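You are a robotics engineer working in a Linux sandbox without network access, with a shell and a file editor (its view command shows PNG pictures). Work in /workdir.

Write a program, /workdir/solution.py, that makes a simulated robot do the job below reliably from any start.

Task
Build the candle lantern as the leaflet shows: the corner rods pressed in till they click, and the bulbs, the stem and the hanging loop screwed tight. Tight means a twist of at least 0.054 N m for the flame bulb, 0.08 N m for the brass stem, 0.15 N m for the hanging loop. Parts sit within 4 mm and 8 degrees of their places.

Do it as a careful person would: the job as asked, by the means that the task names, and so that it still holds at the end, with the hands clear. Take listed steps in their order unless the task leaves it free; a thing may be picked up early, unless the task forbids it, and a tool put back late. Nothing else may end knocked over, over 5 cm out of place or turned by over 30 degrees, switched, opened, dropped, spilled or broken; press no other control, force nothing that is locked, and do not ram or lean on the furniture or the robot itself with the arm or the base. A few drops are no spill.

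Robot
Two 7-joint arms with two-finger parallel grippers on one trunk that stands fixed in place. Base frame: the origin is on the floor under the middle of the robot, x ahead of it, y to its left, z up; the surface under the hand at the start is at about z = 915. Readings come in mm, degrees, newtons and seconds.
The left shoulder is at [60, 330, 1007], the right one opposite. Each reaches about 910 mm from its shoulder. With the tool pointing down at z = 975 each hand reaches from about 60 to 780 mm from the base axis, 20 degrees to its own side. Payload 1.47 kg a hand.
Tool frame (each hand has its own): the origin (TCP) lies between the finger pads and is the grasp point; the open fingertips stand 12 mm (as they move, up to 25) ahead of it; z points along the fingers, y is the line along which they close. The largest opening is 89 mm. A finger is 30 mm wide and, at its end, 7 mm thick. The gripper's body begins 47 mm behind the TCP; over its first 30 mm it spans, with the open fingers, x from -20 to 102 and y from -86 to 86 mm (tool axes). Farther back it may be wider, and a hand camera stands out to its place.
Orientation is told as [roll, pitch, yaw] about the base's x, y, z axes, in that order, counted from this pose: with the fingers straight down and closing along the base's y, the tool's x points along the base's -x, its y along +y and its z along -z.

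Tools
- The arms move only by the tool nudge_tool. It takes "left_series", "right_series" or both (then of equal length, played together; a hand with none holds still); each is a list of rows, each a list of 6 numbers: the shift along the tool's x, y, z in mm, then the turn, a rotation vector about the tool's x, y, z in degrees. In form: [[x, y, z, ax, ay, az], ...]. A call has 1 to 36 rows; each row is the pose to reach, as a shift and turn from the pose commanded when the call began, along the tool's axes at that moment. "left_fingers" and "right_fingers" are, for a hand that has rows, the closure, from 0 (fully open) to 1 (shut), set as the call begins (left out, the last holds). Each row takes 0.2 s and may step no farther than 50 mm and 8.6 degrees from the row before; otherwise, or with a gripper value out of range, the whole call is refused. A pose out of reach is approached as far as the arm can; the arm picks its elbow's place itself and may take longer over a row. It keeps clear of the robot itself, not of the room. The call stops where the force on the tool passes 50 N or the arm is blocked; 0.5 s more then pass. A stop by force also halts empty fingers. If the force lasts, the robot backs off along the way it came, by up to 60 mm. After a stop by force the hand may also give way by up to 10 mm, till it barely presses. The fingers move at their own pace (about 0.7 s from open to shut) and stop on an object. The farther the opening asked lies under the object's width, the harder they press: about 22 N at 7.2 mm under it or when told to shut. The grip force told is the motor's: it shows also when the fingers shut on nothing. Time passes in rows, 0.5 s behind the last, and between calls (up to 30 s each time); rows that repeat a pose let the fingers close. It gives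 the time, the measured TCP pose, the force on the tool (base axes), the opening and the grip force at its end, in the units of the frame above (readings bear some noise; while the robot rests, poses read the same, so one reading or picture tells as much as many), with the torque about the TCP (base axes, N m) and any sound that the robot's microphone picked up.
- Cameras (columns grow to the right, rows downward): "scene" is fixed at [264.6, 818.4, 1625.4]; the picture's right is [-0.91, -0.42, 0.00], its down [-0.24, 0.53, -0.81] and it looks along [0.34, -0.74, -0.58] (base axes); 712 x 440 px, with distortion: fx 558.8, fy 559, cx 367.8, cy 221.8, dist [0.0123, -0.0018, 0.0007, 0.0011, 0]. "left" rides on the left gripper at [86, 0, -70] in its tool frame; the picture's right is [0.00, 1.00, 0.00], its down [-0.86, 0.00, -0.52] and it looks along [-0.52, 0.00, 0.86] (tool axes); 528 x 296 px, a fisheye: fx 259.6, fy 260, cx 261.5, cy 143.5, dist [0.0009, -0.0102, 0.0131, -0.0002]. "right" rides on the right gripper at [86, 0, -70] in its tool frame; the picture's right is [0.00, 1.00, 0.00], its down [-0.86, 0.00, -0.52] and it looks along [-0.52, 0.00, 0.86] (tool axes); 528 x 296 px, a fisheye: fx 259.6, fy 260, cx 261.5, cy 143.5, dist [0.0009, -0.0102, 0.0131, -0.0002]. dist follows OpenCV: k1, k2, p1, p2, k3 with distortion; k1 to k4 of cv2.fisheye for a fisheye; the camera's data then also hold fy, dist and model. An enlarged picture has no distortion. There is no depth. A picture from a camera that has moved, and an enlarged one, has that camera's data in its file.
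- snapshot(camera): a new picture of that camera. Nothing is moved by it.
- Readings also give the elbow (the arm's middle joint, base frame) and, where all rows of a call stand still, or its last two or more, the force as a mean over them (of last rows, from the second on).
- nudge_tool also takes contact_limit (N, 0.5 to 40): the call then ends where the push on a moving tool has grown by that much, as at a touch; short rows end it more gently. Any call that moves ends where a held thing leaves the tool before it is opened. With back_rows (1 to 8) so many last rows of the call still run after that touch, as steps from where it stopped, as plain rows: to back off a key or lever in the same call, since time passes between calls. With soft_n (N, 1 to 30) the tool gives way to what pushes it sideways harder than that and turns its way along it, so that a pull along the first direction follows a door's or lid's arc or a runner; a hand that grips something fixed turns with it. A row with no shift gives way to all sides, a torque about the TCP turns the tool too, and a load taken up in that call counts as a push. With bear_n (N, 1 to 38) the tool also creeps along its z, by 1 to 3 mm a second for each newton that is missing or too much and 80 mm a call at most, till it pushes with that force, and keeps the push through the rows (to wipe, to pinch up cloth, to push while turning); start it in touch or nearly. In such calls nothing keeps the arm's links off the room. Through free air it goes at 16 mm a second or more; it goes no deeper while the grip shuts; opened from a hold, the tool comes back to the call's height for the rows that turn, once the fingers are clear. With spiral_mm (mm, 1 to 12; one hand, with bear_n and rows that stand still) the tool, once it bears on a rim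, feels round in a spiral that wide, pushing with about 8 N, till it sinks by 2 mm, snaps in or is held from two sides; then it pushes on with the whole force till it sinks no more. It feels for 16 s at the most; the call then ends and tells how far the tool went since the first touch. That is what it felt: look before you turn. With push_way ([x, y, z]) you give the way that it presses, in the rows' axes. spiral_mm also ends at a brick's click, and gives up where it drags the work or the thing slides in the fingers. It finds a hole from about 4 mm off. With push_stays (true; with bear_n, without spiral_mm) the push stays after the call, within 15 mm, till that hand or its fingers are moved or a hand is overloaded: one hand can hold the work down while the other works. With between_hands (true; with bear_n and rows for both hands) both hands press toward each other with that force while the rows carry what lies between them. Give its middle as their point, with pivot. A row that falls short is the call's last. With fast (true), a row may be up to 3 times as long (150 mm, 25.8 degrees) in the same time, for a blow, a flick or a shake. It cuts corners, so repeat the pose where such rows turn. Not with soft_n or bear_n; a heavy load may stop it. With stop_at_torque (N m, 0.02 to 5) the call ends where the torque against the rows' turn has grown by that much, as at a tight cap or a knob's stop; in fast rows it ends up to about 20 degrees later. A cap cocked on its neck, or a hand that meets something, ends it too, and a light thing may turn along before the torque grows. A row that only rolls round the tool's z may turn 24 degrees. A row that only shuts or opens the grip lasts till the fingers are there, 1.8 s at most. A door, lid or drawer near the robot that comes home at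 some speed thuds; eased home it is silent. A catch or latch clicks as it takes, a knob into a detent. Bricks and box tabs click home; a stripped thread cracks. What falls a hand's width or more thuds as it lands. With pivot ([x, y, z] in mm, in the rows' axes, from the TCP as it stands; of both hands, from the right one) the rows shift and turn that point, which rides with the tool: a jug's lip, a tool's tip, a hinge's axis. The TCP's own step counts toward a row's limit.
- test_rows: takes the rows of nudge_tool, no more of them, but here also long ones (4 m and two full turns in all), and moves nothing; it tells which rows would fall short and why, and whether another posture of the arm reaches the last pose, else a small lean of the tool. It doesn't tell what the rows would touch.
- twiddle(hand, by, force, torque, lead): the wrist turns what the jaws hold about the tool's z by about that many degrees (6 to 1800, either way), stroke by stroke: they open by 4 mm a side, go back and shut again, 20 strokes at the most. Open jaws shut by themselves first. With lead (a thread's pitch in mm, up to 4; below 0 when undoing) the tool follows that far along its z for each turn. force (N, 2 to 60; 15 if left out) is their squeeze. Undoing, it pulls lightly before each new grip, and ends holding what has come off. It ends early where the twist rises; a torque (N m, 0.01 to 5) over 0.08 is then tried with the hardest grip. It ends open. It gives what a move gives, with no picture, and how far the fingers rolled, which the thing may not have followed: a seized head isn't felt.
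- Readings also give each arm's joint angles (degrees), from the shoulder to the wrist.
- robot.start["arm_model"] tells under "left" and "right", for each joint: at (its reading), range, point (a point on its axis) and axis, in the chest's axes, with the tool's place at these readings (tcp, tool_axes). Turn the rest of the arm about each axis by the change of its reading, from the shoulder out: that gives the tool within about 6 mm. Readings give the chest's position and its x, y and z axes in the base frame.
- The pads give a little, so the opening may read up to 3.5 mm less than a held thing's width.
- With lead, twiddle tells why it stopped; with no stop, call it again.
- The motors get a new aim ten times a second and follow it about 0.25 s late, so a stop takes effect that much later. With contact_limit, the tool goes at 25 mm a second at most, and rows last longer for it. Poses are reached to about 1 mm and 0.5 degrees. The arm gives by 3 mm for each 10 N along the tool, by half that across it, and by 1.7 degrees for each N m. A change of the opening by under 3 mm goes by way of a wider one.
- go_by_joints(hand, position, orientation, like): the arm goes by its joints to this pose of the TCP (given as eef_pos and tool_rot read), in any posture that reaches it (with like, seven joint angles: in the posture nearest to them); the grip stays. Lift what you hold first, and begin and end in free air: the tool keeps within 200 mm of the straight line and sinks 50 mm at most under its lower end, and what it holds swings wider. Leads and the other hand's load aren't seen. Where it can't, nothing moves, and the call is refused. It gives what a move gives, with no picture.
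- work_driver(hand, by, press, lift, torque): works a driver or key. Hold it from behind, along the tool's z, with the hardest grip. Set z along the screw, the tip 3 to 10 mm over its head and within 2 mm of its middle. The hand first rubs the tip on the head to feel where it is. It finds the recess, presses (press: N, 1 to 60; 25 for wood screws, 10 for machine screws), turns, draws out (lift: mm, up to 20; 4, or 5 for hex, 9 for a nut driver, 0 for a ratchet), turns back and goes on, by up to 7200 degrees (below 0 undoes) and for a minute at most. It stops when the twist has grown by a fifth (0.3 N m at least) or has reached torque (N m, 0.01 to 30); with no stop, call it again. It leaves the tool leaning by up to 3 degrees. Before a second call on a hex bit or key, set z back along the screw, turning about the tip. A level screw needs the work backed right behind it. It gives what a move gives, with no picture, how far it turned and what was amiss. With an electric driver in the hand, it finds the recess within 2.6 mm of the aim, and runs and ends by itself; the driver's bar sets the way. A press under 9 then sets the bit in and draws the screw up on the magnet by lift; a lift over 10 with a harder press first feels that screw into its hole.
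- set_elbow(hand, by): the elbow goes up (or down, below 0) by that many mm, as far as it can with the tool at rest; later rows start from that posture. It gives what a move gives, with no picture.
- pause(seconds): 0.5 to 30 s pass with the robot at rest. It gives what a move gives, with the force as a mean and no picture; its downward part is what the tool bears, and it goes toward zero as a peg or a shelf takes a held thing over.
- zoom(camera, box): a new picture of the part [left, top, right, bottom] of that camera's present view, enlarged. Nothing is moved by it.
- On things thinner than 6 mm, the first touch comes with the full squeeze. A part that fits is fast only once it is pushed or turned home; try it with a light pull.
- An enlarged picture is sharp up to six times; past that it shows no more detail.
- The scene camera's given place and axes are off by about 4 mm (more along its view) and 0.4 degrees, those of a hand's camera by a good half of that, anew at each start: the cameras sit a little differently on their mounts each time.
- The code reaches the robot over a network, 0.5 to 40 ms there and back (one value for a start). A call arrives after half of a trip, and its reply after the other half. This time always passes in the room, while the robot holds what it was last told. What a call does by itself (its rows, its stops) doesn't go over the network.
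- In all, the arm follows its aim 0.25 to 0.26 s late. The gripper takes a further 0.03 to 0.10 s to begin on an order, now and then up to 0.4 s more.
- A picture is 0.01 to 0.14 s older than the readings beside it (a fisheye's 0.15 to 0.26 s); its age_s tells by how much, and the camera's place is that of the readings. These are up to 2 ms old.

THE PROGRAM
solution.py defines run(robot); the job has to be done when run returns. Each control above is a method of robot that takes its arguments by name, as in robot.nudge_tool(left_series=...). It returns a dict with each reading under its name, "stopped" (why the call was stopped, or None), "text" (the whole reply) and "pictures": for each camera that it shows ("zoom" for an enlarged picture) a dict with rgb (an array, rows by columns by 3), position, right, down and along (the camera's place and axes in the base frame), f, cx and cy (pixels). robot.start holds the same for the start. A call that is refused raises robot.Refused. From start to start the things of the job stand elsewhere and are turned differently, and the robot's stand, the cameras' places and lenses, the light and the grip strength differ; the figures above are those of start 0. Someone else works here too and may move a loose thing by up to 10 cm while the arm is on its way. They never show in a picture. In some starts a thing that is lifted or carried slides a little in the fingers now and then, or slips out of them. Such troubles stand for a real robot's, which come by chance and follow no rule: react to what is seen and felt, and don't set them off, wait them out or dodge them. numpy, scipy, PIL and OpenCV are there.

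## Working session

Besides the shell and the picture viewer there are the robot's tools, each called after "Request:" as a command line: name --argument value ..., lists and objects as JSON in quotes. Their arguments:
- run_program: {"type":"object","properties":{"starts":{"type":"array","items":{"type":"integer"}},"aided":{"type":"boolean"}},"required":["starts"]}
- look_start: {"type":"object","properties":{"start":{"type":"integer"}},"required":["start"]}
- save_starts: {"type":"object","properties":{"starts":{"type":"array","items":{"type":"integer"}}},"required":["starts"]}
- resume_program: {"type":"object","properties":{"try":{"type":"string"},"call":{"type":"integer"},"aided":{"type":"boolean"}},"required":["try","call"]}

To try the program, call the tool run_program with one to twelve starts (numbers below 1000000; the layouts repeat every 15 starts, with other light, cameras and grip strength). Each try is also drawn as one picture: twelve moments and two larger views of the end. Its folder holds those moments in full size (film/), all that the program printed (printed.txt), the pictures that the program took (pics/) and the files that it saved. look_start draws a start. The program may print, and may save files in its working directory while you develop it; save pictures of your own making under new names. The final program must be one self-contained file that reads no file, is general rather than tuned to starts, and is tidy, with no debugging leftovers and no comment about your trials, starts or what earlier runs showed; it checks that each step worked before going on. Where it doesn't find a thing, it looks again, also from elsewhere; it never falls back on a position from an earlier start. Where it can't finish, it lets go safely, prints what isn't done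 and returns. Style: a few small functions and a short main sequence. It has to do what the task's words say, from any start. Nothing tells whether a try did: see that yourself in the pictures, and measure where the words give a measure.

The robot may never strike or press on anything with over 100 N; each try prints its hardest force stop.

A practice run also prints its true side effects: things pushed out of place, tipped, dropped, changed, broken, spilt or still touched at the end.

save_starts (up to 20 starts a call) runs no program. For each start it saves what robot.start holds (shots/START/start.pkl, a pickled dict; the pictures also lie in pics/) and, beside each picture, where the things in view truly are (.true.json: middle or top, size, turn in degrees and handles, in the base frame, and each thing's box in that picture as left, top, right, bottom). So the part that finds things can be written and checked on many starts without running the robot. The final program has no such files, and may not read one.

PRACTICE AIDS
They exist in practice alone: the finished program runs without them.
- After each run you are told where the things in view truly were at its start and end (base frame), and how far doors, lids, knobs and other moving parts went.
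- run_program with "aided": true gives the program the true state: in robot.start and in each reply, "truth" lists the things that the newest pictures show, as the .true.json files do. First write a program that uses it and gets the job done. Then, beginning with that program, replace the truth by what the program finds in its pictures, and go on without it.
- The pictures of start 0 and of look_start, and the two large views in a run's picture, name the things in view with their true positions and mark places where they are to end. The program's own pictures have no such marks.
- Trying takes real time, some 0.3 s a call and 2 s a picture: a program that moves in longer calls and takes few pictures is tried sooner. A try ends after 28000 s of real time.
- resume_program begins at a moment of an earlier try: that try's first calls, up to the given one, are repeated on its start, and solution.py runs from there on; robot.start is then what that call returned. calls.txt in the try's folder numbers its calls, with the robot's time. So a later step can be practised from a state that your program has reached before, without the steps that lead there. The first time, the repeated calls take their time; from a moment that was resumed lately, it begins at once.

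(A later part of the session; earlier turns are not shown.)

```bash
cd /workdir && cat src/d_room.py src/e_hand.py
```

```text
# ---------------------------------------------------------------- room for the hands

class Thing:
    """A shape at a pose. One with a host moves with it."""

    def __init__(self, shape, pose, host=None):
        self.shape, self.host = shape, host
        self.pose = pose

    @property
    def pose(self):
        return self.host.pose @ self.seat if self.host else self.seat

    @pose.setter
    def pose(self, pose):
        self.seat = inv(self.host.pose) @ pose if self.host else pose

    def __iter__(self):
        return iter((self.shape, self.pose))

    @property
    def middle(self):
        return carry(self.pose, self.shape.middle)


class Relief:
    """The heights of the things on the table, widened by each of the gaps."""
    CELL, CORNER, SIZE = 2.0, np.array([100.0, -700.0]), (480, 700)
    GAPS = (2, 4, 6, 9, 12, 16, 22, 30)

    def __init__(self, things):
        heights = np.zeros(self.SIZE, np.float32)
        for shape, pose in things:
            points = carry(pose, shape.cloud)
            np.maximum.at(heights, self.cells(points), points[:, 2])
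        self.layers = [cv2.dilate(heights, cv2.getStructuringElement(cv2.MORPH_ELLIPSE, (gap + 1 | 1,) * 2)) + gap for gap in self.GAPS]

    def cells(self, points):
        return tuple(np.clip(((points[:, :2] - self.CORNER) / self.CELL).astype(int), 0, np.subtract(self.SIZE, 1)).T)

    def top(self, point):
        return self.layers[0][self.cells(point[None])][0] - self.GAPS[0]

    def gap(self, points):
        """How far the points keep from all things."""
        cells, clear = self.cells(points), -1
        for gap, layer in zip(self.GAPS, self.layers):
            if (points[:, 2] < layer[cells]).any() or points[:, 2].min() < TABLE + 1:
                break
            clear = gap
        return clear

    def rise(self, points):
        """How far the points have to go up to keep the widest gap."""
        return max((self.layers[-1][self.cells(points)] - points[:, 2]).max(), TABLE + self.GAPS[-1] - points[:, 2].min(), 0)


def fingertip(opening):
    """How far the fingertips stand ahead of the TCP."""
    return np.interp(opening, (0, 13, 31, 53, 89), (24, 25, 24.5, 22, 12))


@functools.cache
def gripper(opening):
    """The shape of the fingers at an opening, in the tool frame."""
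    tip, pad = fingertip(opening), opening / 2
    elbow = [np.interp(opening, (0, 13, 31, 53, 89), values) for values in ((51, 58, 66, 74, 86), (-42, -43, -47, -55, -70))]
    finger = [block((-15.5, pad, tip - 41), (15.5, pad + 7, tip)), block((-8, pad, tip - 41), (8, pad + 13.5, tip - 10)),
              block((-14, pad, tip - 55), (14, pad + 16, tip - 36)), block((-14, elbow[0] - 25, elbow[1] - 25), (14, elbow[0], elbow[1] + 5)),
              *[wire((x, pad + 8, tip - 45), (x, elbow[0] - 8, elbow[1] - 3), 8, GREY) for x in (-7, 7)]]
    return Shape("fingers", [solid.at(spin(z=turn)) for turn in (0, 180) for solid in finger])


HAND_BODY = Shape("hand", [
    block((-25, -52, -80), (25, 52, -47)), block((-38, -52, -160), (38, 52, -75)), block((-58, -18, -122), (-30, 18, -80)),
    block((70, -17, -104), (114, 17, -60)), block((30, -17, -135), (80, 17, -85)), Solid(tube(46, -290, -160), GREY)])
BALL = unit(np.array(list(itertools.product((-1, -0.4, 0.4, 1), (-1, -0.4, 0.4, 1), (-1, -0.4, 0.3)))))


def aimed(point, heading, tilt=0.0):
    """The tool pose at a point, with the camera toward the heading and the fingers tilted that way."""
    return frame(point, (0, 0, heading)) @ spin(x=180) @ spin(y=tilt)


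class Arm:
    """Where an arm can go and what room it takes."""
    UPPER, FORE, WRIST, CRANK = 297.6, 351.2, 246.8, 76.0

    def __init__(self, shoulder):
        self.shoulder = np.array(shoulder, float)

    def wrist(self, pose):
        behind = pose[:3, 3] - self.WRIST * pose[:3, 2]
        home = self.shoulder - behind
        return behind + self.CRANK * unit(home - (home @ pose[:3, 2]) * pose[:3, 2])

    def slack(self, pose):
        """How much farther the arm could stretch."""
        return self.UPPER + self.FORE - norm(self.wrist(pose) - self.shoulder)

    def bearings(self, pose):
        """The tool's lean as a rotation vector, and the camera's heading: its azimuth plus the last joint's turn."""
        swing = Rotation.align_vectors(pose[:3, 2], -UP)[0]
        azimuth = bearing(pose[:3, 3] - self.WRIST * pose[:3, 2] - self.shoulder)
        return swing.as_rotvec(degrees=True), azimuth, wrap(bearing(swing.inv().apply(pose[:3, 0])) - azimuth)

    def links(self, pose):
        """Points on the wrist and the forearm."""
        wrist = self.wrist(pose)
        span, along = min(norm(wrist - self.shoulder), self.UPPER + self.FORE), unit(wrist - self.shoulder)
        part = (span ** 2 + self.UPPER ** 2 - self.FORE ** 2) / (2 * span)
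        elbow = self.shoulder + part * along + np.sqrt(max(self.UPPER ** 2 - part ** 2, 0)) * unit(UP - along[2] * along)
        centres = np.linspace(wrist, elbow, 9)
        return (centres[:, None] + 48 * BALL).reshape(-1, 3)

    def bulk(self, pose, opening):
        """Points on the fingers, the hand and the arm."""
        return np.concatenate([carry(pose, gripper(round(opening)).skin[::2]), carry(pose, HAND_BODY.skin), self.links(pose)])

    def leaned(self, pose, slack=12.0, pivot=None):
        """The pose, with the fingers leaned outward (about the TCP or a pivot) as far as the arm needs to reach it."""
        pivot = pose[:3, 3] if pivot is None else pivot
        axis = unit(np.cross(pivot - self.shoulder, UP))
        for angle in range(0, 70, 2):
            result = moved(pose, np.r_[0, 0, 0, angle * axis], pivot)
            if self.slack(result) >= slack:
                break
        return result

    def between(self, start, end):
        """Poses along the straight way between two, turning the way that the last joint allows."""
        leans, azimuths, windings = zip(self.bearings(start), self.bearings(end))
        headings = np.add(azimuths, windings)
        turn = abs(headings[1] - headings[0]) + norm(leans[1] - leans[0])
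        count = int(max(norm(end[:3, 3] - start[:3, 3]) / 20, turn / 4)) + 2
        return [frame(point, swing) @ aimed((0, 0, 0), heading) for point, swing, heading
                in zip(np.linspace(start[:3, 3], end[:3, 3], count), np.linspace(*leans, count), np.linspace(*headings, count))]

    def route(self, start, end, relief, bulk):
        """A way from one pose to another: up, across clear of all things, and down. `bulk` gives the points that move."""
        poses = self.between(start, end)
        heights = np.array([pose[2, 3] for pose in poses])
        for number, pose in enumerate(poses):
            while (rise := relief.rise(bulk(self.leaned(shift(z=heights[number] - pose[2, 3]) @ pose)))) > 1 and heights[number] < TABLE + 520:
                heights[number] += min(rise + 1, 25)
        heights = ndimage.maximum_filter1d(heights, 3)
        heights = np.minimum(np.maximum.accumulate(heights), np.maximum.accumulate(heights[::-1])[::-1])
        way = [shift(z=height - pose[2, 3]) @ pose for height, pose in zip(heights, poses)]
        up, down = (np.linspace(a, b, int(abs(a[2, 3] - b[2, 3]) / 20) + 2)[1:-1] for a, b in ((start, way[0]), (way[-1], end)))
        return [self.leaned(pose, min(12.0, self.slack(start), self.slack(end))) for pose in (*up, *way, *down)] + [end]


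def paced(start, poses, stride=45.0, turn=8.0):
    """Evenly spaced poses along a way, near enough to each other for the rows of a call."""
    poses = [start, *poses]
    steps = [twist(inv(a) @ b) for a, b in zip(poses, poses[1:])]
    marks = np.cumsum([0] + [max(norm(step[:3]) / stride, norm(step[3:]) / turn) + 1e-9 for step in steps])
    result = []
    for mark in np.linspace(0, marks[-1], int(marks[-1]) + 2)[1:]:
        number = min(np.searchsorted(marks, mark) - 1, len(steps) - 1)
        part = steps[number] * (mark - marks[number]) / (marks[number + 1] - marks[number])
        result.append(poses[number] @ frame(part[:3], part[3:]))
    return result


# ---------------------------------------------------------------- hands

class Trouble(Exception):
    """A step did not work."""


CAMERA = frame((86, 0, -70)) @ spin(y=-31.2) @ spin(z=90)
LENS_SIZE = np.array([528, 296])


class Hand(Arm):
    """An arm with its gripper and its camera. `load` is the thing it holds, with its pose in the tool frame."""

    def __init__(self, bench, side):
        super().__init__(np.add(bench.reading["arm_model"][side]["point"][0], bench.reading["chest position"]))
        self.bench, self.side, self.mount, self.load = bench, side, np.eye(4), None
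        given = bench.reading["pictures"][side]
        self.aim, self.table = self.pose, TABLE
        self.lens, self.lens_centre = given["f"], np.array([given["cx"], given["cy"]])

    def read(self, name):
        return np.array(self.bench.reading[f"{self.side}_{name}"], float)

    @property
    def pose(self):
        pose = frame(self.read("eef_pos"))
        pose[:3, :3] = Rotation.from_euler("xyz", self.read("tool_rot"), degrees=True).as_matrix() * (-1, 1, -1)
        return pose

    @property
    def opening(self):
        return float(self.read("opening"))

    def follow(self, poses, opening=None, **options):
        """Plays the poses as rows; tells why the hand stopped, if it did."""
        if opening is not None:
            options[f"{self.side}_fingers"] = float(np.interp(opening, (0, 12.7, 31.2, 52.7, 89), (1, 0.85, 0.65, 0.4, 0)))
        for part in np.array_split(np.array(poses), (len(poses) + 35) // 36):
            rows = [twist(inv(self.aim) @ pose).tolist() for pose in part]
            reply = self.bench.call("nudge_tool", **{f"{self.side}_series": rows}, **options)
            miss = twist(inv(part[-1]) @ self.pose)
            strayed = reply["stopped"] or "bear_n" in options or norm(miss) > 6
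            self.aim = self.pose if strayed else part[-1] @ frame(0.4 * miss[:3], 0.2 * miss[3:])
            if reply["stopped"]:
                break
        return reply["stopped"]

    def slide(self, goal, stride=45.0, **options):
        return self.follow(paced(self.aim, [goal], stride), **options)

    def settle(self, goal, tries=3):
        for _ in range(tries):
            if norm((self.pose - goal)[:3, 3] * (1, 1, 0.4)) < 0.8 and norm(twist(inv(goal) @ self.pose)[3:]) < 0.6:
                break
            self.slide(goal, 20)

    def grip(self, opening):
        self.follow([self.aim] * 2, opening)

    def travel(self, goal, opening=None):
        """Goes to a pose over all that stands on the table."""
        def bulk(pose):
            held = [carry(pose @ self.load.pose, self.load.shape.cloud)] if self.load else []
            return np.concatenate([self.bulk(pose, max(self.opening, opening or 0)), *held])

        way = self.route(self.aim, goal, Relief(self.bench.things), bulk)
        if stop := self.follow(paced(self.aim, way) + [goal], opening):
            raise Trouble(f"the {self.side} hand was stopped on its way: {stop}")

    def park(self):
        side = np.sign(self.shoulder[1])
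        goal = aimed(self.shoulder + (200, 150 * side, 250), 30 * side)
        if norm(goal[:3, 3] - self.pose[:3, 3]) > 20:
            self.travel(goal)

    def look(self, point, radius):
        """An enlarged picture of a ball round a point."""
        x, y, z = carry(inv(self.pose @ CAMERA), point)
        middle = self.lens_centre + self.lens * np.arctan2(np.hypot(x, y), z) * unit(np.array([x, y]))
        middle, half = np.clip(middle, 25, LENS_SIZE - 25), self.lens * np.arctan(radius / norm([x, y, z]))
        box = np.clip([middle - half, middle + half], 0, LENS_SIZE).astype(int)
        data = self.bench.call("zoom", camera=self.side, box=box.ravel().tolist())["pictures"]["zoom"]
        picture = Picture(data, self.mount, [(gripper(round(self.opening)), self.pose)])
        picture.hand = self
        return picture

    def view(self, point, radius, winding, tilt, distance, opening=None, aside=0.0):
        """Brings the camera to a distance from a point, or as near as there is room, and takes a picture."""
        point, relief = np.array(point, float), Relief(self.bench.things)
        heading = bearing(point - self.shoulder) + winding
        for distance in range(distance, distance + 300, 20):
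            camera = carry(aimed((0, 0, 0), heading, tilt) @ CAMERA, (aside, 0, distance))
            goal = self.leaned(aimed(point - camera, heading, tilt), pivot=point)
            if not relief.rise(self.bulk(goal, opening or self.opening)):
                break
        self.travel(goal, opening)
        return self.look(point, radius)
```

```bash
cd /workdir && cat src/f_find.py src/g_bench.py
```

```text
# ---------------------------------------------------------------- finding things

AREA = np.array([(270.0, 860.0), (-450.0, 600.0)])


def resting(shape, tilt):
    """The shape tipped by an angle, at rest on the plane z = 0 with its middle over the origin."""
    pose = spin(y=tilt) @ shift(z=-shape.middle[2])
    return shift(z=-carry(pose, shape.cloud)[:, 2].min()) @ pose if tilt else np.eye(4)


def stances(shape, tilt, step, within=180):
    """The shape at rest in a tilt, turned about the vertical in steps that move its rim by about two of `step`."""
    period = min(360 if tilt else shape.period, 2 * within)
    count = max(1, int(period * np.radians(shape.radius) / (2.2 * step)))
    return [spin(z=period * (k / count - 0.5)) @ resting(shape, tilt) for k in range(count)]


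def confirm(shape, pose, pictures, others, freedom=ON_TABLE):
    """The pose that the pictures agree on, and how well they show the shape there."""
    probes = carry(pose, shape.skin[::8])
    views = [picture for picture in pictures if picture.shows(probes, others).mean() > 0.5]
    if not views:
        return pose, 0.0
    pose = fit(shape, pose, views, freedom, others=others, spans=(6, 4, 2.5, 1.5))[0]
    shares = sorted(fit(shape, pose, [view], (2, 2, 0, 0, 0, 2), others=others, spans=(3, 2, 1.2))[1] for view in views)
    return pose, 0.5 * shares[-1] + 0.5 * sum(shares) / (len(shares) + 0.2)


def find_large(shape, pictures, others, area=AREA, step=6.0, within=180):
    """The one thing of a large shape."""
    found = scan(shape, stances(shape, 0, step, within), pictures, area, step, others)
    found = [(score, *confirm(shape, pose, pictures, others)) for score, pose in found[:3] if score > 0.7 * found[0][0]]
    score, pose, share = max(found, key=lambda item: item[0] + item[2], default=(0, None, 0))
    log("large", shape.name, round(score, 2), round(share, 2), pose)  #DBG
    return Thing(shape, pose) if score + share > 0.6 else None


LYING = {SLEEVE: 90, BULB: 96, SPACER: 90, LOOP: 97, ROD: 90, STEM: 90}


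def sightings(shape, tilt, pictures, others, area, count):
    """The best places for a shape at rest in one tilt, clear of the other things: (merit, thing)."""
    relief, result = Relief(others), []
    found = scan(shape, stances(shape, tilt, 2.5), pictures, area, 2.5, others)
    for score, pose in [item for item in found if relief.top(carry(item[1], shape.middle)) < TABLE + 12][:count]:
        pose, share = confirm(shape, pose, pictures, others, (10, 10, 4 * (tilt > 0), 0, 0, 10))
        result.append((score + share, Thing(shape, pose)))
    return result


def choose(seen, wanted):
    """The best of the sightings: no two in one place, and of each shape at most as many as `wanted` lists."""
    chosen, wanted = [], list(wanted)
    for merit, thing in sorted(seen, key=lambda item: -item[0]):
        apart = all(norm(thing.middle - other.middle) > 20 for _, other in chosen)
        if thing.shape in wanted and merit > 0.85 and apart:
            wanted.remove(thing.shape)
            chosen.append((merit, thing))
    return chosen


def find_small(wanted, pictures, others, area=AREA):
    """Loose parts on the table, standing or lying."""
    seen = [item for shape in set(wanted) for item in sightings(shape, 0, pictures, others, area, wanted.count(shape) + 4)]
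    sure = [thing for merit, thing in choose(seen, wanted) if merit > 1.2]
    for shape in set(wanted) & set(LYING):
        if missing := wanted.count(shape) - sum(thing.shape is shape for thing in sure):
            seen += sightings(shape, LYING[shape], pictures, others, area, missing + 5)
    log("small", [(thing.shape.name, round(merit, 2), *thing.middle[:2].round(), round(lean(thing.pose))) for merit, thing in choose(seen, wanted)])  #DBG
    return [thing for _, thing in choose(seen, wanted)]


# ---------------------------------------------------------------- the bench

SMALL_PARTS = [SPACER, *[SLEEVE] * 4, *[BULB] * 4, ROSETTE, LOOP]
SURVEY = {"left": ((410, 50, 125), (690, 50, 125), (690, 360, 125), (410, 360, 100), (410, 360, -100), (690, 360, -125)),
          "right": ((410, -260, -100), (690, -260, -125), (690, 50, -125), (410, 50, -125), (410, -260, 100), (690, -260, 125))}


class Bench:
    """The robot and what is known of the table: fixtures, loose parts and the lantern as far as it is built."""

    def __init__(self, robot):
        self.robot, self.reading = robot, dict(robot.start)
        self.fixtures, self.loose, self.lantern = [], [], []
        self.hands = [Hand(self, "left"), Hand(self, "right")]

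    @property
    def things(self):
        return self.fixtures + self.loose + self.lantern

    def besides(self, *things):
        return [thing for thing in self.things if thing not in things]

    def built(self, shape):
        return [thing for thing in self.lantern if thing.shape is shape]

    def call(self, name, **arguments):
        reply = getattr(self.robot, name)(**arguments)
        self.reading.update(reply)
        trace(self, name, arguments, reply)  #DBG
        return reply

    def use(self, hand):
        """Clears the table's room for one hand."""
        for other in self.hands:
            if other is not hand:
                other.park()
        return hand

    def survey(self):
        """Pictures of the whole table, each place from several sides."""
        pictures = []
        for hand in self.hands:
            self.use(hand)
            pictures += [hand.view((x, y, TABLE + 10), 220, winding, 0, 440, 89) for x, y, winding in SURVEY[hand.side]]
        return pictures


def calibrate(hand, thing):
    """Measures how the hand's camera sits on its mount."""
    hand.bench.use(hand)
    pictures = [hand.view(thing.middle, thing.shape.radius + 10, winding, tilt, distance, 89, aside)
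                for winding, tilt, distance, aside in ((100, 0, 240, 0), (40, 25, 280, -70), (0, 10, 190, 0), (-50, -5, 290, 70), (-100, 15, 220, 0))]
    mount, pose, share = solve_mount(thing.shape, thing.pose, pictures)
    log("mount", hand.side, twist(mount), pose, round(share, 2))  #DBG
    if share > 0.6:
        hand.mount, hand.table = mount, pose[2, 3]
    return share > 0.6


def find_large_things(bench, pictures):
    """Finds the leaflet, the racks and the large parts; tells whether all were found."""
    wide = [bench.use(hand).view((830, 130, TABLE + 90), 420, winding, -15, 520, 89) for hand, winding in zip(bench.hands[::-1], (-140, 140))]
    found = [find_large(LEAFLET, wide, [], ((680, 940), (-150, 450)), 8, 30)]
    for shape, within in ((BASE, 180), (FULL_RACK, 40), (CROSS, 180), (TOP, 180), (BULB_RACK, 40)):
        found.append(find_large(shape, pictures, [thing for thing in found if thing], within=within))
    if None in found[:5]:
        return False
    leaflet, base, rack, cross, top, bulb_rack = found
    bench.fixtures = [leaflet, Thing(ROD_RACK, rack.pose), *[bulb_rack] * bool(bulb_rack)]
    bench.loose = [cross, top, *[Thing(shape, rack.pose @ hole) for shape, hole in zip([ROD] * 4 + [STEM], ROD_HOLES)]]
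    bench.lantern = [base]
    return True


def take_stock(bench):
    """Finds everything on the table and calibrates both cameras."""
    for _ in range(2):
        pictures = bench.survey()
        if find_large_things(bench, pictures):
            break
    else:
        raise Trouble("the large parts were not found")
    for hand in bench.hands:
        if not any(calibrate(hand, thing) for thing in (bench.lantern[0], bench.lantern[0], bench.loose[1])):
            raise Trouble(f"the {hand.side} camera could not be calibrated")
    for picture in pictures:
        picture.pose = picture.given @ picture.hand.mount
    for thing in bench.things[1:]:
        thing.pose = confirm(thing.shape, thing.pose, pictures, bench.besides(thing), (4, 4, 0, 0, 0, 2))[0]
    bench.loose += find_small(SMALL_PARTS, pictures, bench.things)
```

```bash
cd /workdir && cat src/h_pick.py x1.py dbg.py build.py
```

```text
# ---------------------------------------------------------------- taking and placing

@dataclass
class Grasp:
    """How a part is held: its width, the height on it where the pads close, how far the fingertips reach past that,
    the lowest height that they may reach, and the room to each side of the open fingers."""
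    width: float
    waist: float
    depth: float
    floor: float = 2.0
    room: float = 8.0


GRASPS = {BASE: Grasp(12, 40, 14), SPACER: Grasp(29, 15, 10), CROSS: Grasp(26, 25, 7, 18, 4.5), SLEEVE: Grasp(22, 32, 12),
          BULB: Grasp(23.5, 26, 9), ROD: Grasp(12, 116, 16), STEM: Grasp(14, 132, 10), TOP: Grasp(28, 57, 4, 53),
          ROSETTE: Grasp(35, 5, 4, 1.5), LOOP: Grasp(6, 33, 11, room=10)}


def grasp_pose(thing, heading, tilt):
    """The tool pose that holds a thing; heading and tilt are counted in the thing's own frame."""
    grasp, tip = GRASPS[thing.shape], fingertip(GRASPS[thing.shape].width)
    pose = thing.pose @ aimed((0, 0, grasp.waist), heading, tilt)
    pose = pose @ shift(np.clip(20 * pose[2, 0], -8, 8), 0, grasp.depth - tip)
    lowest = carry(pose, [(-15.5, 0, tip), (15.5, 0, tip)])[:, 2].min()
    floor = carry(thing.pose, thing.shape.cloud)[:, 2].min() + (grasp.floor if lean(thing.pose) < 30 else 2)
    return shift(z=max(floor - lowest, 0)) @ pose


def ways_to_hold(thing):
    """The headings and tilts in which the fingers may close on a thing."""
    if lean(thing.pose) < 30:
        return itertools.product(range(0, 360, thing.shape.period or 15), (0, 6, -6, 12, -12, 20, -20, 28, -28, 36, -36, 45))
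    upward = bearing(thing.pose[2, :2])
    return [(upward + turn, sign * tilt) for turn, sign in ((0, -1), (180, 1)) for tilt in (40, 50, 60, 75, 90)]


def ease(hand, pose, opening, relief, lift, own=None):
    """How comfortably a hand works at a pose: mostly the gap that it keeps. Below zero it cannot."""
    slack, (_, _, winding) = hand.slack(shift(z=lift) @ pose), hand.bearings(pose)
    if min(slack, hand.slack(pose)) < 6 or abs(winding) > 155 or pose[2, 2] > 0.05:
        return -1.0
    points = hand.bulk(pose, opening)
    ahead = carry(inv(pose), points)[:, 2] > fingertip(opening) - 30
    gap = min(relief.gap(points), 16) if own is None else min(relief.gap(points), own.gap(points[~ahead]) + 4, 16)
    return gap if gap < 0 else 2 + gap + min(slack, 40) / 20 - abs(winding) / 100


def seat_poses(shape, seat, grip):
    """The tool poses that put a held shape on a seat, in each turn that fits."""
    return [seat @ spin(z=turn) @ inv(grip) for turn in range(0, 360, shape.period or 15)]


def plan(bench, thing, host, seat, lift):
    """The best way to take a thing to a seat: (merit, hand, heading, tilt)."""
    grasp = GRASPS[thing.shape]
    around, own = Relief(bench.besides(thing)), Relief([thing])
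    beside, under = Relief(bench.besides(thing, host)), Relief([host])
    options, placing = [(-1.0, None, 0, 0)], {}
    for hand, (heading, tilt) in itertools.product(bench.hands, ways_to_hold(thing)):
        pose = grasp_pose(thing, heading, tilt)
        taking = ease(hand, pose, grasp.width + 2 * grasp.room, around, 45, own)
        if taking > 0:
            if (hand, tilt) not in placing:
                placing[hand, tilt] = max(ease(hand, goal, grasp.width + 10, beside, lift, under)
                                          for goal in seat_poses(thing.shape, seat, inv(pose) @ thing.pose))
            if placing[hand, tilt] > 0:
                merit = 40 - 100 / (2 + taking) - 60 / (2 + placing[hand, tilt]) - abs(tilt) / 6 - 2 * bool(tilt)
                options.append((max(merit, 0.1), hand, heading, tilt))
    return max(options, key=lambda option: option[0])


def locate(hand, thing, reach=12.0):
    """Measures a thing's pose anew from where the hand is; tells whether the thing is there."""
    others = [other for other in hand.bench.besides(thing) if norm(other.middle - thing.middle) < 250]
    picture = hand.look(thing.middle, thing.shape.radius + reach + 5)
    pose, _ = pin_down(thing.shape, shift(z=hand.table - TABLE) @ thing.pose, picture, reach, others)
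    tipping = 1.5 if thing.shape in (ROD, STEM) else 0
    pose, share = fit(thing.shape, pose, [picture], (3, 3, 0.7 if lean(pose) < 30 else 3, tipping, tipping, 3), others=others)
    log("locate", thing.shape.name, pose, round(share, 2), pose[:2, 3] - thing.pose[:2, 3], show=(picture, [(thing.shape, pose)]))  #DBG
    if share > 0.45:
        thing.pose = pose
    return share > 0.45


def take(hand, thing, heading, tilt):
    """Looks at a loose thing from close by, grips it and lifts it."""
    bench, grasp = hand.bench, GRASPS[thing.shape]
    opening, planned = grasp.width + 2 * grasp.room, grasp_pose(thing, heading, tilt)
    above = carry(thing.pose, thing.shape.cloud)[:, 2].max() - carry(planned, (0, 0, fingertip(opening)))[2] + 15.5 * abs(planned[2, 0]) + 6
    bench.use(hand).travel(hand.leaned(shift(z=above + 25) @ planned), max(opening, 60))
    if not locate(hand, thing):
        raise Trouble(f"the {thing.shape.name} is not where it was")
    if not thing.shape.period:
        heading = bearing(thing.pose[:3, :3].T @ planned[:3, :3] @ spin(y=-tilt)[:3, 0])
    goal = grasp_pose(thing, heading, tilt)
    hand.slide(hand.leaned(shift(z=above) @ goal, 4), opening=opening)
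    hand.settle(shift(z=min(above, 45)) @ goal)
    if hand.slide(goal, 5, contact_limit=5) and hand.pose[2, 3] - goal[2, 3] > 4:
        hand.slide(shift(z=above) @ goal)
        raise Trouble(f"the fingers met something beside the {thing.shape.name}")
    hand.settle(shift(z=max(hand.pose[2, 3] - goal[2, 3] - 0.5, 0)) @ goal, 2)
    hand.grip(max(grasp.width - 10, 0))
    grip = inv(hand.pose) @ thing.pose
    log("took", thing.shape.name, hand.side, round(tilt), "o", hand.opening, "g", hand.read("grip_force"), grip[:3, 3])  #DBG
    if abs(hand.opening - grasp.width) > 4:
        hand.grip(opening)
        hand.slide(shift(z=above) @ goal)
        raise Trouble(f"the fingers did not close on the {thing.shape.name}")
    grip[1, 3] -= carry(grip, (0, 0, grasp.waist))[1]
    hand.load = Thing(thing.shape, grip)
    (bench.lantern if thing.shape is BASE else bench.loose).remove(thing)
    hand.slide(shift(z=45) @ hand.aim, 12)


def check_load(hand):
    if hand.read("grip_force") < 5 or hand.opening < GRASPS[hand.load.shape].width - 5:
        raise Trouble(f"the {hand.load.shape.name} slipped out of the fingers")


def measure_load(hand, pictures):
    """Finds how the held thing sits in the fingers now."""
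    shape, axes = hand.load.shape, hand.pose[:3, :3]
    held = hand.pose @ hand.load.pose
    waist = carry(held, (0, 0, GRASPS[shape].waist))
    pose, share = fit(shape, held, pictures, (2, 0.7, 1, 1, 2, 1), axes, waist)
    if share < 0.75:
        swung = [moved(held, np.r_[0, 0, 0, angle * axes[:, 1]], waist) for angle in np.arange(-12, 12.1, 1.5)]
        other = fit(shape, snap(shape, swung, pictures[0], axes.T[::2], 10, 1), pictures, (4, 0.7, 4, 1, 4, 1), axes, waist)
        pose, share = max((pose, share + 0.05), other, key=lambda item: item[1])
    log("load", shape.name, np.r_[axes.T @ (carry(pose, (0, 0, GRASPS[shape].waist)) - waist), axes.T @ twist(pose @ inv(held))[3:]], round(share, 2))  #DBG
    hand.load.pose = inv(hand.pose) @ pose


def line_up(hand, host, seat, entry, sight=None):
    """Carries the held thing over its seat on the host, looks at both, and gives the tool pose that seats it."""
    bench, shape = hand.bench, hand.load.shape
    beside, under = Relief(bench.besides(host)), Relief([host])
    goal = max(seat_poses(shape, host.pose @ seat, hand.load.pose), key=lambda pose: ease(hand, pose, hand.opening + 10, beside, entry + 8, under))
    seat = inv(host.pose) @ goal @ hand.load.pose
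    check_load(hand)
    hand.travel(hand.leaned(shift(z=entry + 22) @ goal, 4))
    check_load(hand)
    sight = sight or host.shape
    held = hand.pose @ hand.load.pose
    pictures = [hand.look(carry(held, shape.middle), shape.radius + 12)]
    measure_load(hand, pictures)
    held = hand.pose @ hand.load.pose
    others = [(shape, held), *[thing for thing in bench.lantern if thing is not host and sight is host.shape]]
    pictures.append(hand.look(carry(host.pose @ seat, (0, 0, entry)), max(sight.radius * 0.8, 60)))
    pose, _ = pin_down(sight, host.pose, pictures[1], 7, others)
    pose, share = fit(sight, pose, pictures, (3, 3, 1.5, 0.3, 0.3, 2), others=others)
    log("host", sight.name, pose, round(share, 2), twist(inv(host.pose) @ pose), show=(pictures[1], [(sight, pose), (shape, held)], others))  #DBG
    if share < 0.35:
        raise Trouble(f"the {host.shape.name} is not where it was")
    host.pose = pose
    target = host.pose @ seat
    if not shape.period:
        target = target @ spin(z=bearing((inv(target) @ held)[:3, 0]))
    return target @ inv(hand.load.pose)


def insert(hand, goal, entry, force=10.0):
    """Lowers the held thing onto its seat, feeling for the way in; tells whether it got there."""
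    def short():
        return hand.pose[2, 3] - goal[2, 3]

    down = (-goal[2, :3]).tolist()
    hand.settle(shift(z=entry + 3) @ goal, 5)
    log("entry", (hand.pose - goal)[:3, 3])  #DBG
    hand.slide(shift(z=-3) @ goal, 5, contact_limit=5)
    log(" down", (hand.pose - goal)[:3, 3], hand.read("ft_force"))  #DBG
    for _ in range(3):
        if (before := short()) < 2:
            break
        hand.follow([hand.aim] * min(int(before / 3) + 5, 36), bear_n=force, soft_n=2, push_way=down)
        log(" bear", (hand.pose - goal)[:3, 3], hand.read("ft_force"))  #DBG
        if short() > max(before - 3, entry - 5, 2):
            hand.follow([hand.aim] * 3, bear_n=force, spiral_mm=4, push_way=down)
            log(" spiral", (hand.pose - goal)[:3, 3], hand.read("ft_force"))  #DBG
            break
    return short() < 2


def let_go(hand, host):
    """Opens the fingers and adds the thing they held to the lantern."""
    thing = Thing(hand.load.shape, hand.pose @ hand.load.pose, host)
    hand.bench.lantern.append(thing)
    hand.load = None
    hand.grip(GRASPS[thing.shape].width + 10)
    return thing

def put(bench,shape,host,seat,entry,sight=None,force=10):
    for attempt in range(3):
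        try:
            things=[t for t in bench.loose if t.shape is shape]
            (merit,hand,heading,tilt),thing=max(((plan(bench,t,host,host.pose@seat,entry+8),t) for t in things),key=lambda x:x[0][0])
            log('plan',shape.name,merit,hand and hand.side,heading,tilt)
            take(hand,thing,heading,tilt)
            goal=line_up(hand,host,seat,entry,sight)
            ok=insert(hand,goal,entry,force);log('inserted',ok,inv(host.pose)@shift(z=915)@hand.pose@hand.load.pose)
            return hand,goal
        except Trouble as e:
            log('TROUBLE',e)
            if hand.load:
                hand.load=None;hand.grip(60);hand.slide(shift(z=30)@hand.aim);bench.loose.append(thing)
def away(hand,thing,pose):
    thing.pose=pose;hand.slide(hand.leaned(shift(z=50)@hand.aim,4),20)
    pic=hand.look(thing.middle,thing.shape.radius+30);oth=hand.bench.besides(thing)
    p,sh=fit(thing.shape,thing.pose,[pic],(3,3,3,2,2,3),others=oth);log('check',thing.shape.name,twist(inv(thing.pose)@p),sh,show=(pic,[(thing.shape,p)],oth))
def upright(hand,point,opening):
    hand.slide(hand.leaned(shift(z=50)@hand.aim,4),20)
    hand=max(hand.bench.hands,key=lambda h:h.slack(aimed(point,0)));hand.bench.use(hand)
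    g=aimed(point,bearing(point-hand.shoulder));hand.travel(shift(z=45)@g,opening);hand.settle(shift(z=40)@g);hand.slide(g,5,contact_limit=5);hand.settle(g)
    return hand
def twiddle(hand,**k):
    for i in range(3):
        r=hand.bench.call('twiddle',hand=hand.side,**k);hand.aim=hand.pose;log('tw',hand.pose,hand.read('ft_force'))
        if 'stopped:' in r['text']:break
def run(robot):
    bench=Bench(robot);start=int(os.getcwd().split('start')[-1])
    take_stock(bench);base=bench.lantern[0]
    hand,g=put(bench,SPACER,base,shift(z=9),62);away(hand,let_go(hand,base),base.pose@shift(z=9))
    hand,g=put(bench,CROSS,base,shift(z=31),40);cross=let_go(hand,base);away(hand,cross,g@inv(hand.pose)@cross.pose)
    if start%2==0:
        for s in SOCKETS[:2]:
            hand,g=put(bench,SLEEVE,cross,s@shift(z=15),45);away(hand,let_go(hand,cross),cross.pose@s@shift(z=15))
        for s in SOCKETS[:2]:
            hand,g=put(bench,BULB,cross,s@shift(z=55.6),5);t=let_go(hand,cross);t.pose=cross.pose@s@shift(z=55.6)
            away(hand,t,t.pose)
            hand=upright(hand,carry(t.pose,(0,0,40)),36)
            twiddle(hand,by=1080,force=12,torque=0.075,lead=2.5);away(hand,t,cross.pose@s@shift(z=49))
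        hand=upright(hand,carry(t.pose,(0,0,42)),36)
        for tq in (.1,.15,.2,.3,.45):
            log('torque',tq);twiddle(hand,by=120,force=12,torque=tq,lead=2.5)
        away(hand,t,t.pose)
    else:
        for c in CORNERS:
            hand,g=put(bench,ROD,base,c@shift(z=17),14)
            for f in (10,15,20,25,30,36):
                hand.follow([hand.aim]*8,bear_n=f,push_way=(-g[2,:3]).tolist());log('press',f,inv(base.pose)@shift(z=915)@hand.pose@hand.load.pose,hand.read('ft_force'))
                if 'click' in bench.reading['text']:break
            t=let_go(hand,base);away(hand,t,base.pose@c@shift(z=9))
        hand,g=put(bench,STEM,base,shift(z=66),5);t=let_go(hand,base);away(hand,t,base.pose@shift(z=66))
        hand=upright(hand,carry(t.pose,(0,0,145)),28)
        twiddle(hand,by=1080,force=20,torque=0.13,lead=2);away(hand,t,base.pose@shift(z=60))
        for w in (0,90):
            hand.view(carry(base.pose,(0,0,130)),150,w,-25,330,89)
import os,time,pickle
import numpy as np,cv2
STATE={'n':0,'t':0,'bench':None}
def fmt(v):
    if isinstance(v,np.ndarray) and v.shape==(4,4):
        return f"<{v[0,3]:.1f},{v[1,3]:.1f},{v[2,3]-915:.1f} y{np.degrees(np.arctan2(v[1,0],v[0,0])):.1f} l{np.degrees(np.arccos(np.clip(v[2,2],-1,1))):.1f}>"
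    if isinstance(v,(np.ndarray,list,tuple)): return '['+' '.join(fmt(x) for x in v)+']'
    if isinstance(v,(float,np.floating)): return f'{v:.2f}'.rstrip('0').rstrip('.') if abs(v)<10 else f'{v:.1f}'.rstrip('0').rstrip('.')
    return str(v)
def log(*a,show=None):
    open('log.txt','a').write(f"{STATE['n']} {STATE['t']:.0f}s "+' '.join(fmt(x) for x in a)+'\n')
    if show:
        pic=show[0];im=pic.image.clip(0,255).astype(np.uint8)
        for (sh,po),col in zip(show[1],[(0,255,0),(255,0,255),(0,200,255)]*9):
            P,_=sh.outline(po,pic.eye,300+int(3*sh.radius));P=P[pic.shows(P,[o for o in (show[2] if len(show)>2 else []) if tuple(o)[0] is not sh])]
            for u in pic.project(P): cv2.circle(im,tuple((u*16).astype(int)),8,col,-1,cv2.LINE_AA,4)
        cv2.imwrite(f"o{STATE['n']:03d}_{a[0].strip()}.jpg",im[...,::-1])
def trace(bench,name,args,r):
    STATE['n']+=1;STATE['t']=bench.reading['time'];STATE['bench']=bench
    x=' | '.join(l for l in r['text'].split('\n') if not l.startswith(('left_','right_','chest','time','left joints','right joints','stops so far')) and l.strip())
    x=x.replace("the force on the tool changed by as much as was asked; the commanded pose now lies on the row's line, as far along as the tool got",'touch')
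    s=args.get('hand') or args.get('camera') or ('left' if 'left_series' in args else 'right')
    R=bench.reading
    if s in('left','right'):
        open('trace.txt','a').write(f"{STATE['n']} {R['time']} {name} {s} rows={len(args.get(s+'_series',[]))} {({k:v for k,v in args.items() if 'series' not in k})} p={R[s+'_eef_pos']} r={R[s+'_tool_rot']} F={R[s+'_ft_force']} M={R[s+'_moment']} o={R[s+'_opening']} g={R[s+'_grip_force']} J={R[s+'_joint angles']} {x if name!='zoom' else ''}\n")
    if name!='zoom' and x and not x.endswith('touch'): log('   !',name,x[:260])
    if name=='zoom':
        h=[h for h in bench.hands if h.side==s]
        if h: pickle.dump((STATE['n'],s,h[0].pose,h[0].opening,h[0].mount,r.get('truth'),h[0].load and (h[0].load.shape.name,h[0].load.pose),[(t.shape.name,t.pose) for t in bench.things]),open('zooms.pkl','ab'))
import glob,sys,re
final=len(sys.argv)>1 and sys.argv[1]=='final'
s=''.join(open(f).read() for f in sorted(glob.glob('/workdir/src/*.py')))
if final: s=''.join(l for l in s.splitlines(True) if '#DBG' not in l)
else:
    s=s.replace('inv, norm = ',"import sys;sys.path.insert(0,'/workdir')\nfrom dbg import log,trace,os\ninv, norm = ",1)
    if len(sys.argv)>1: s+=open(sys.argv[1]).read()
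open('/workdir/solution.py','w').write(s)
```

```bash
cd /workdir && cat dev.py sv.py truth.py; for s in 2 5 11 12; do echo == $s; cat runs/017_start$s/log.txt | cut -c1-330; done
```

```text
import glob,json,time,pickle,sys,os
def log(*a,**k):
    import dbg;print(" ".join(dbg.fmt(x) for x in a))
for _f in sorted(glob.glob('/workdir/src/*.py')): exec(compile(open(_f).read(),_f,'exec'))
from PIL import Image
np.set_printoptions(precision=2,suppress=True,linewidth=170)
def load(f,corr=np.eye(4)):
    d=json.load(open(f[:-4]+'.json'));d['rgb']=np.array(Image.open(f).convert('RGB'));p=Picture(d,corr);p.rgb=d['rgb'];p.name=f;return p
def zooms(run): return [load(f) for f in sorted(glob.glob(f'/workdir/runs/{run}*/pics/*zoom.png'))]
def overlay(pic,items,s=1.0,n=500,others=()):
    im=cv2.resize(getattr(pic,'rgb',pic.image.astype(np.uint8)),None,fx=s,fy=s,interpolation=cv2.INTER_CUBIC)
    for sh,po in items:
        P,_=sh.outline(po,pic.eye,n);P=P[pic.shows(P,others)]
        for u in (pic.project(P)+.5)*s-.5: cv2.circle(im,tuple((u*16).astype(int)),8,(0,255,0),-1,cv2.LINE_AA,4)
    return im
def sheet(ims,out='/workdir/v/a.png',cols=3):
    h=max(i.shape[0] for i in ims);w=max(i.shape[1] for i in ims)
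    ims=[np.pad(i,((0,h-i.shape[0]),(0,w-i.shape[1]),(0,0))) for i in ims]
    while len(ims)%cols:ims.append(ims[0]*0)
    Image.fromarray(np.vstack([np.hstack(ims[i:i+cols]) for i in range(0,len(ims),cols)])).save(out)
def side(pc,o,w,h,s):
    d=np.array(o[:2])-pc.eye[:2];d/=np.linalg.norm(d);e=np.array([d[1],-d[0],0])
    u,z=np.meshgrid(np.arange(-w*s,w*s)/s,np.arange(h[1]*s,h[0]*s,-1)/s)
    P=np.array([o[0],o[1],915])+u[...,None]*e+z[...,None]*[0,0,1]
    g=pc.project(P).astype(np.float32);im=cv2.remap(pc.rgb,g[...,0],g[...,1],cv2.INTER_CUBIC)
    st=5 if s>4 else 20
    for k in range(h[0],h[1]):
        if k%st==0: cv2.line(im,(0,int((h[1]-k)*s)),(im.shape[1],int((h[1]-k)*s)),(0,160,255),1);cv2.putText(im,str(k),(2,int((h[1]-k)*s)-2),0,.4,(255,0,0))
    for k in range(-w,w):
        if k%st==0: cv2.line(im,(int((k+w)*s),0),(int((k+w)*s),im.shape[0]),(0,160,255),1)
    return im
def ray(pc,u): return pc.pose[:3,:3]@np.append((np.asarray(u,float)-pc.centre)/pc.focal,1)
def onz(pc,u,z):
    d=ray(pc,u);return pc.eye+d*(z-pc.eye[2])/d[2]
def tri(obs):
    M=np.zeros((3,3));b=np.zeros(3)
    for pc,u in obs:
        d=unit(ray(pc,u));m=np.eye(3)-np.outer(d,d);M+=m;b+=m@pc.eye
    return np.linalg.solve(M,b)
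import sys;sys.path.insert(0,'/workdir')
from dev import *
from truth import truth
def survey_pics(run):
    P=[load(f) for f in sorted(glob.glob(f'/workdir/runs/{run}/pics/*zoom.png'))]
    for p,(side,pose,o) in zip(P,pickle.load(open(f'/workdir/runs/{run}/poses.pkl','rb'))): p.blockers=[(gripper(round(o)),pose)];p.side=side
    return P
import json,glob
SH={'lantern base':'base','brass spacer':'spacer','candle arm cross':'cross','candle sleeve':'sleeve','flame bulb':'bulb','corner rod':'rod','arched top frame':'top','brass rosette':'ros'}
def truth(s):
    out=[]
    for f in glob.glob(f'/workdir/shots/{s}/pics/*.true.json'):
        for t in json.load(open(f))['things']:
            k=(SH.get(t['name'],t['name']),*t['centre'],t['yaw'],t['tilt'])
            if k not in out: out.append(k)
    return sorted(out)
if __name__=='__main__':
    for s in range(15):
        T=truth(s)+[t for k in (15,30) for t in (truth(s+k) if s+k<35 else []) if t not in truth(s)]
        T=sorted(set(T));o={}
        for n,x,y,z,yaw,tilt in T:o.setdefault(n,[]).append(f"({x:.0f},{y:.0f}"+(f",{yaw:.0f}°" if n in('base',) else '')+(f",T{tilt},z{z:.0f},{yaw:.0f}°" if tilt>3 else '')+")")
        print(s,' '.join(n+''.join(v) for n,v in o.items()))
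== 2
31 62s large leaflet 0.52 0.68 <847.6,63.8,0.0 y6.5 l0.0>
31 62s large base 0.53 0.68 <517.5,136.3,0.0 y36.9 l0.0>
31 62s large full rod rack 0.6 0.8 <623.2,-181.8,0.0 y-12.0 l0.0>
31 62s large cross 0.5 0.79 <661.3,369.2,0.0 y15.9 l0.0>
31 62s large top frame 0.58 0.68 <463.4,379.2,0.0 y16.7 l0.0>
31 62s large bulb rack 0.61 0.71 <419.1,-169.0,0.0 y-0.0 l0.0>
41 99s mount left [0.31 3.13 -0.79 0.19 -0.19 0.27] <518.9,131.9,0.3 y35.9 l0.1> 0.88
52 119s mount right [1.98 4.26 -1.04 0.48 -0.62 0.4] <516.6,129.4,5.0 y35.6 l0.5> 0.77
52 119s small [[spacer 1.63 745 134 0] [rosette 1.55 683 168 0] [bulb 1.47 324 168 0] [bulb 1.43 327 -93 0] [bulb 1.39 499 -173 0] [bulb 1.35 368 10 0] [sleeve 1.35 351 -179 0] [loop 1.31 420 -302 0] [sleeve 1.27 771 -69 0] [sleeve 1.21 667 17 0] [sleeve 0.97 760 -234 0]]
52 119s plan spacer 28.5 left 345 12
55 157s locate spacer <752.8,126.5,0.3 y-2.9 l0.0> 0 [7.85 -7.34]
55 157s TROUBLE the spacer is not where it was
55 157s plan spacer 28.5 left 345 12
57 159s locate spacer <752.0,123.5,0.3 y-2.7 l0.0> 0 [7.08 -10.4]
57 159s TROUBLE the spacer is not where it was
57 159s plan spacer 28.5 left 345 12
59 160s locate spacer <752.2,123.0,0.3 y-2.7 l0.0> 0 [7.23 -10.9]
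59 160s TROUBLE the spacer is not where it was
== 5
31 62s large leaflet 0.5 0.55 <830.6,184.9,0.0 y9.2 l0.0>
31 62s large base 0.54 0.73 <529.5,120.1,0.0 y0.9 l0.0>
31 62s large full rod rack 0.56 0.73 <618.7,-140.7,0.0 y8.9 l0.0>
31 62s large cross 0.44 0.61 <672.7,370.4,0.0 y8.8 l0.0>
31 62s large top frame 0.52 0.6 <497.9,363.6,0.0 y3.0 l0.0>
31 62s large bulb rack 0.65 0.81 <422.1,-119.1,0.0 y0.1 l0.0>
41 100s mount left [-0.54 0.94 0.08 -0.14 0.06 -0.34] <528.6,116.9,-1.1 y1.2 l0.4> 0.81
52 121s mount right [-4.43 -0.15 -4.13 -0.14 1.34 1.26] <544.4,114.2,2.4 y-7.5 l1.0> 0.54
62 137s mount right [-2.2 0.82 15.2 2.05 1.05 2.61] <547.2,125.6,-17.2 y-7.4 l0.6> 0.57
72 154s mount right [4.55 -1.18 -4.78 0.43 -0.59 1.05] <502.0,367.0,-1.4 y2.0 l0.6> 0.89
72 154s small [[spacer 1.51 669 150 0] [rosette 1.51 361 187 0] [bulb 1.42 534 -227 0] [bulb 1.42 385 251 0] [sleeve 1.41 328 -199 0] [loop 1.39 365 78 0] [sleeve 1.38 482 -122 0] [bulb 1.33 421 10 0] [bulb 1.32 330 -8 0] [sleeve 1.24 390 -268 0] [sleeve 1.23 707 38 0]]
72 154s plan spacer 32.3 left 345 0
75 186s locate spacer <668.8,148.9,-1.0 y-0.2 l0.0> 0.99 [0.21 -1.41]
== 11
31 62s large leaflet 0.54 0.69 <823.9,185.9,0.0 y0.6 l0.0>
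31 62s large base 0.56 0.68 <454.4,134.6,0.0 y-10.0 l0.0>
31 62s large full rod rack 0.62 0.86 <628.0,-110.5,0.0 y-17.9 l0.0>
31 62s large cross 0.54 0.72 <660.7,355.2,0.0 y-1.9 l0.0>
31 62s large top frame 0.5 0.61 <472.1,394.8,0.0 y-11.9 l0.0>
31 62s large bulb rack 0.69 0.69 <419.6,-119.4,0.0 y-0.1 l0.0>
41 99s mount left [-0.41 0.76 -3.92 -0.21 -0.12 1.02] <454.6,133.4,0.9 y-10.8 l0.2> 0.84
52 120s mount right [1.79 0.64 1.57 -0.08 -0.14 0.64] <456.1,135.1,0.9 y-10.4 l0.1> 0.87
52 120s small [[rosette 1.62 744 125 0] [spacer 1.5 672 157 0] [sleeve 1.46 475 -254 0] [sleeve 1.42 579 100 0] [bulb 1.41 515 -91 0] [bulb 1.41 684 210 0] [bulb 1.37 326 -88 0] [bulb 1.29 332 -204 0] [sleeve 1.26 498 5 0] [loop 1.22 322 101 0] [sleeve 1.22 344 3 0]]
52 120s plan spacer 32.1 left 45 0
55 153s locate spacer <672.1,158.4,2.1 y-1.9 l0.0> 0.96 [0.33 1.68]
== 12
31 61s large leaflet 0.51 0.65 <847.5,121.6,0.0 y7.2 l0.0>
31 61s large base 0.52 0.69 <516.8,92.1,0.0 y-11.9 l0.0>
31 61s large full rod rack 0.55 0.78 <625.2,-145.2,0.0 y-2.5 l0.0>
31 61s large cross 0.49 0.68 <657.4,379.3,0.0 y-19.7 l0.0>
31 61s large top frame 0.55 0.63 <402.7,337.0,0.0 y17.7 l0.0>
31 61s large bulb rack 0.64 0.73 <420.4,-169.4,0.0 y0.4 l0.0>
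41 98s mount left [1.41 -0.43 6.66 -0.28 -0.36 0.16] <512.5,93.8,-3.3 y-12.0 l0.1> 0.85
52 118s mount right [5.36 3.61 -1.82 0.16 -0.7 0.25] <514.9,93.6,0.2 y-12.3 l0.6> 0.9
52 118s small [[rosette 1.62 538 229 0] [spacer 1.58 602 230 0] [bulb 1.46 512 -325 0] [bulb 1.43 524 -183 0] [bulb 1.41 515 -128 0] [loop 1.41 330 202 0] [sleeve 1.39 355 -265 0] [sleeve 1.36 517 -260 0] [sleeve 1.32 343 143 0] [bulb 1.31 334 -34 0] [sleeve 1.29 732 83 0]]
52 118s plan spacer 32.6 left 345 0
55 150s locate spacer <601.8,230.3,-2.0 y2.6 l0.0> 0.98 [-0.08 0.36]
```

```bash
cd /workdir && python3 truth.py | cut -c1-420; ls runs/017_start5 | head -30; ls start0/pics; ls v
```

```text
0 base(600,50,-171°) bulb(389,66,T96,z934,35°)(413,-68)(469,49)(491,-214) cross(676,362) rod(596,-131)(601,-180)(606,-230) ros(385,61) sleeve(324,-123)(344,124)(534,-293)(754,-149) spacer(586,245) top(440,296)
1 base(616,57,82°)(616,58,82°) bulb(338,-276)(390,-67)(489,-325)(507,-263)(508,-262) cross(662,321) rod(695,-223)(696,-173)(697,-124)(698,-123) ros(480,30) sleeve(391,33)(471,-57)(487,-128)(581,-360)(581,-359) spacer(494,198) top(432,357)(433,357)
2 base(519,131,-144°) bulb(326,167)(330,-93)(369,8)(502,-170) cross(662,366) rod(625,-181)(635,-132)(646,-83) ros(686,168) sleeve(355,-178)(667,17)(758,-232)(770,-67) spacer(744,132) top(464,378)
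3 base(654,-26,67°) bulb(336,-364,T96,z926,-79°)(368,-162)(501,-369)(501,-368)(513,-264) cross(664,307) rod(592,-305)(592,-255)(592,-205) ros(518,-83) sleeve(331,-244)(331,-243)(403,-69)(403,-68)(520,-183)(698,-260) spacer(506,0)(506,1) top(455,290)
4 base(522,114,168°) bulb(305,97)(324,-113)(529,-105)(713,78) cross(614,398) rod(630,-153)(630,-103)(631,-53) ros(332,218) sleeve(346,-27)(371,95)(482,259)(754,-180) spacer(604,253) top(420,412)
5 base(530,119,-89°) bulb(328,-6)(385,251)(418,14)(532,-224) cross(670,373) rod(599,-36)(607,-85)(615,-135) ros(362,188) sleeve(328,-197)(390,-265)(482,-118)(704,42) spacer(669,151) top(501,368)
6 base(542,40,-89°) bulb(296,62)(478,184,T96,z926,97°)(535,-88)(582,-289) cross(631,358) rod(651,-151)(652,-251)(652,-201) ros(397,156) sleeve(509,-197)(582,-79)(583,-204)(753,-11) spacer(693,-36) top(436,288)
7 base(622,30,-80°) bulb(340,-149)(354,-47)(544,-97)(721,-260) cross(681,252) rod(640,-225)(640,-175)(640,-125) ros(453,140) sleeve(423,-11)(457,-360)(492,-132)(540,-357) spacer(343,177) top(450,349)
8 base(624,222,85°) bulb(345,150)(503,13)(504,-71)(697,-78) cross(657,496) rod(611,-87)(613,-37)(614,13) ros(350,230) sleeve(298,109)(330,-148)(485,-174)(767,-1) spacer(403,149) top(441,512)
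9 base(579,-24,-102°) bulb(495,-362)(497,122)(562,-238)(742,39) cross(666,260) rod(669,-264)(678,-214)(688,-165) ros(358,-84) sleeve(342,-400)(350,-245)(430,-110)(551,-327) spacer(662,141) top(451,268)
10 base(625,37,-73°) bulb(382,43)(473,53)(550,-288)(809,-131) cross(712,309) rod(622,-157)(625,-207)(628,-257) ros(768,63) sleeve(454,-44)(493,-363)(540,-129)(790,-2) spacer(533,184) top(530,344)
11 base(455,135,80°) bulb(326,-89)(332,-205)(514,-91)(682,212) cross(661,357) rod(627,-110)(642,-62)(658,-15) ros(744,128) sleeve(347,4)(475,-255)(499,6)(578,102) spacer(671,159) top(471,398)
12 base(514,94,-102°) bulb(333,-36)(333,-35)(512,-127)(513,-323)(521,-181) cross(659,378)(659,379) rod(623,-144)(623,-143)(625,-94)(625,-93)(626,-44) ros(539,229) sleeve(344,143)(344,144)(355,-264)(518,-258)(732,88) spacer(603,231) top(405,339)
13 base(521,26,-91°) bulb(335,-219)(502,-260)(546,-184)(799,-123) cross(617,262) rod(635,-208)(635,-158)(635,-108) ros(667,9) sleeve(451,-352)(515,-142)(521,-360)(749,-125) spacer(360,22) top(421,209)
14 base(550,71,-92°) bulb(433,142)(521,-193)(521,-192)(572,-138)(726,-148) cross(676,231)(676,232) rod(643,-219)(644,-169)(645,-119)(646,-119) ros(325,-145) sleeve(385,17)(424,-72)(424,-72)(543,-252)(671,54)(671,55) spacer(711,120) top(415,332)(416,332)
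calls.txt
film
film.png
log.txt
o075_locate.jpg
pics
printed.txt
solution.py
trace.txt
zooms.pkl
000_left.json
000_left.png
000_right.json
000_right.png
000_scene.json
000_scene.png
a.png
b.png
c.png
found_0.pkl
found_10.pkl
found_3.pkl
found_6.pkl
state_4_a.pkl
state_4_b.pkl
```

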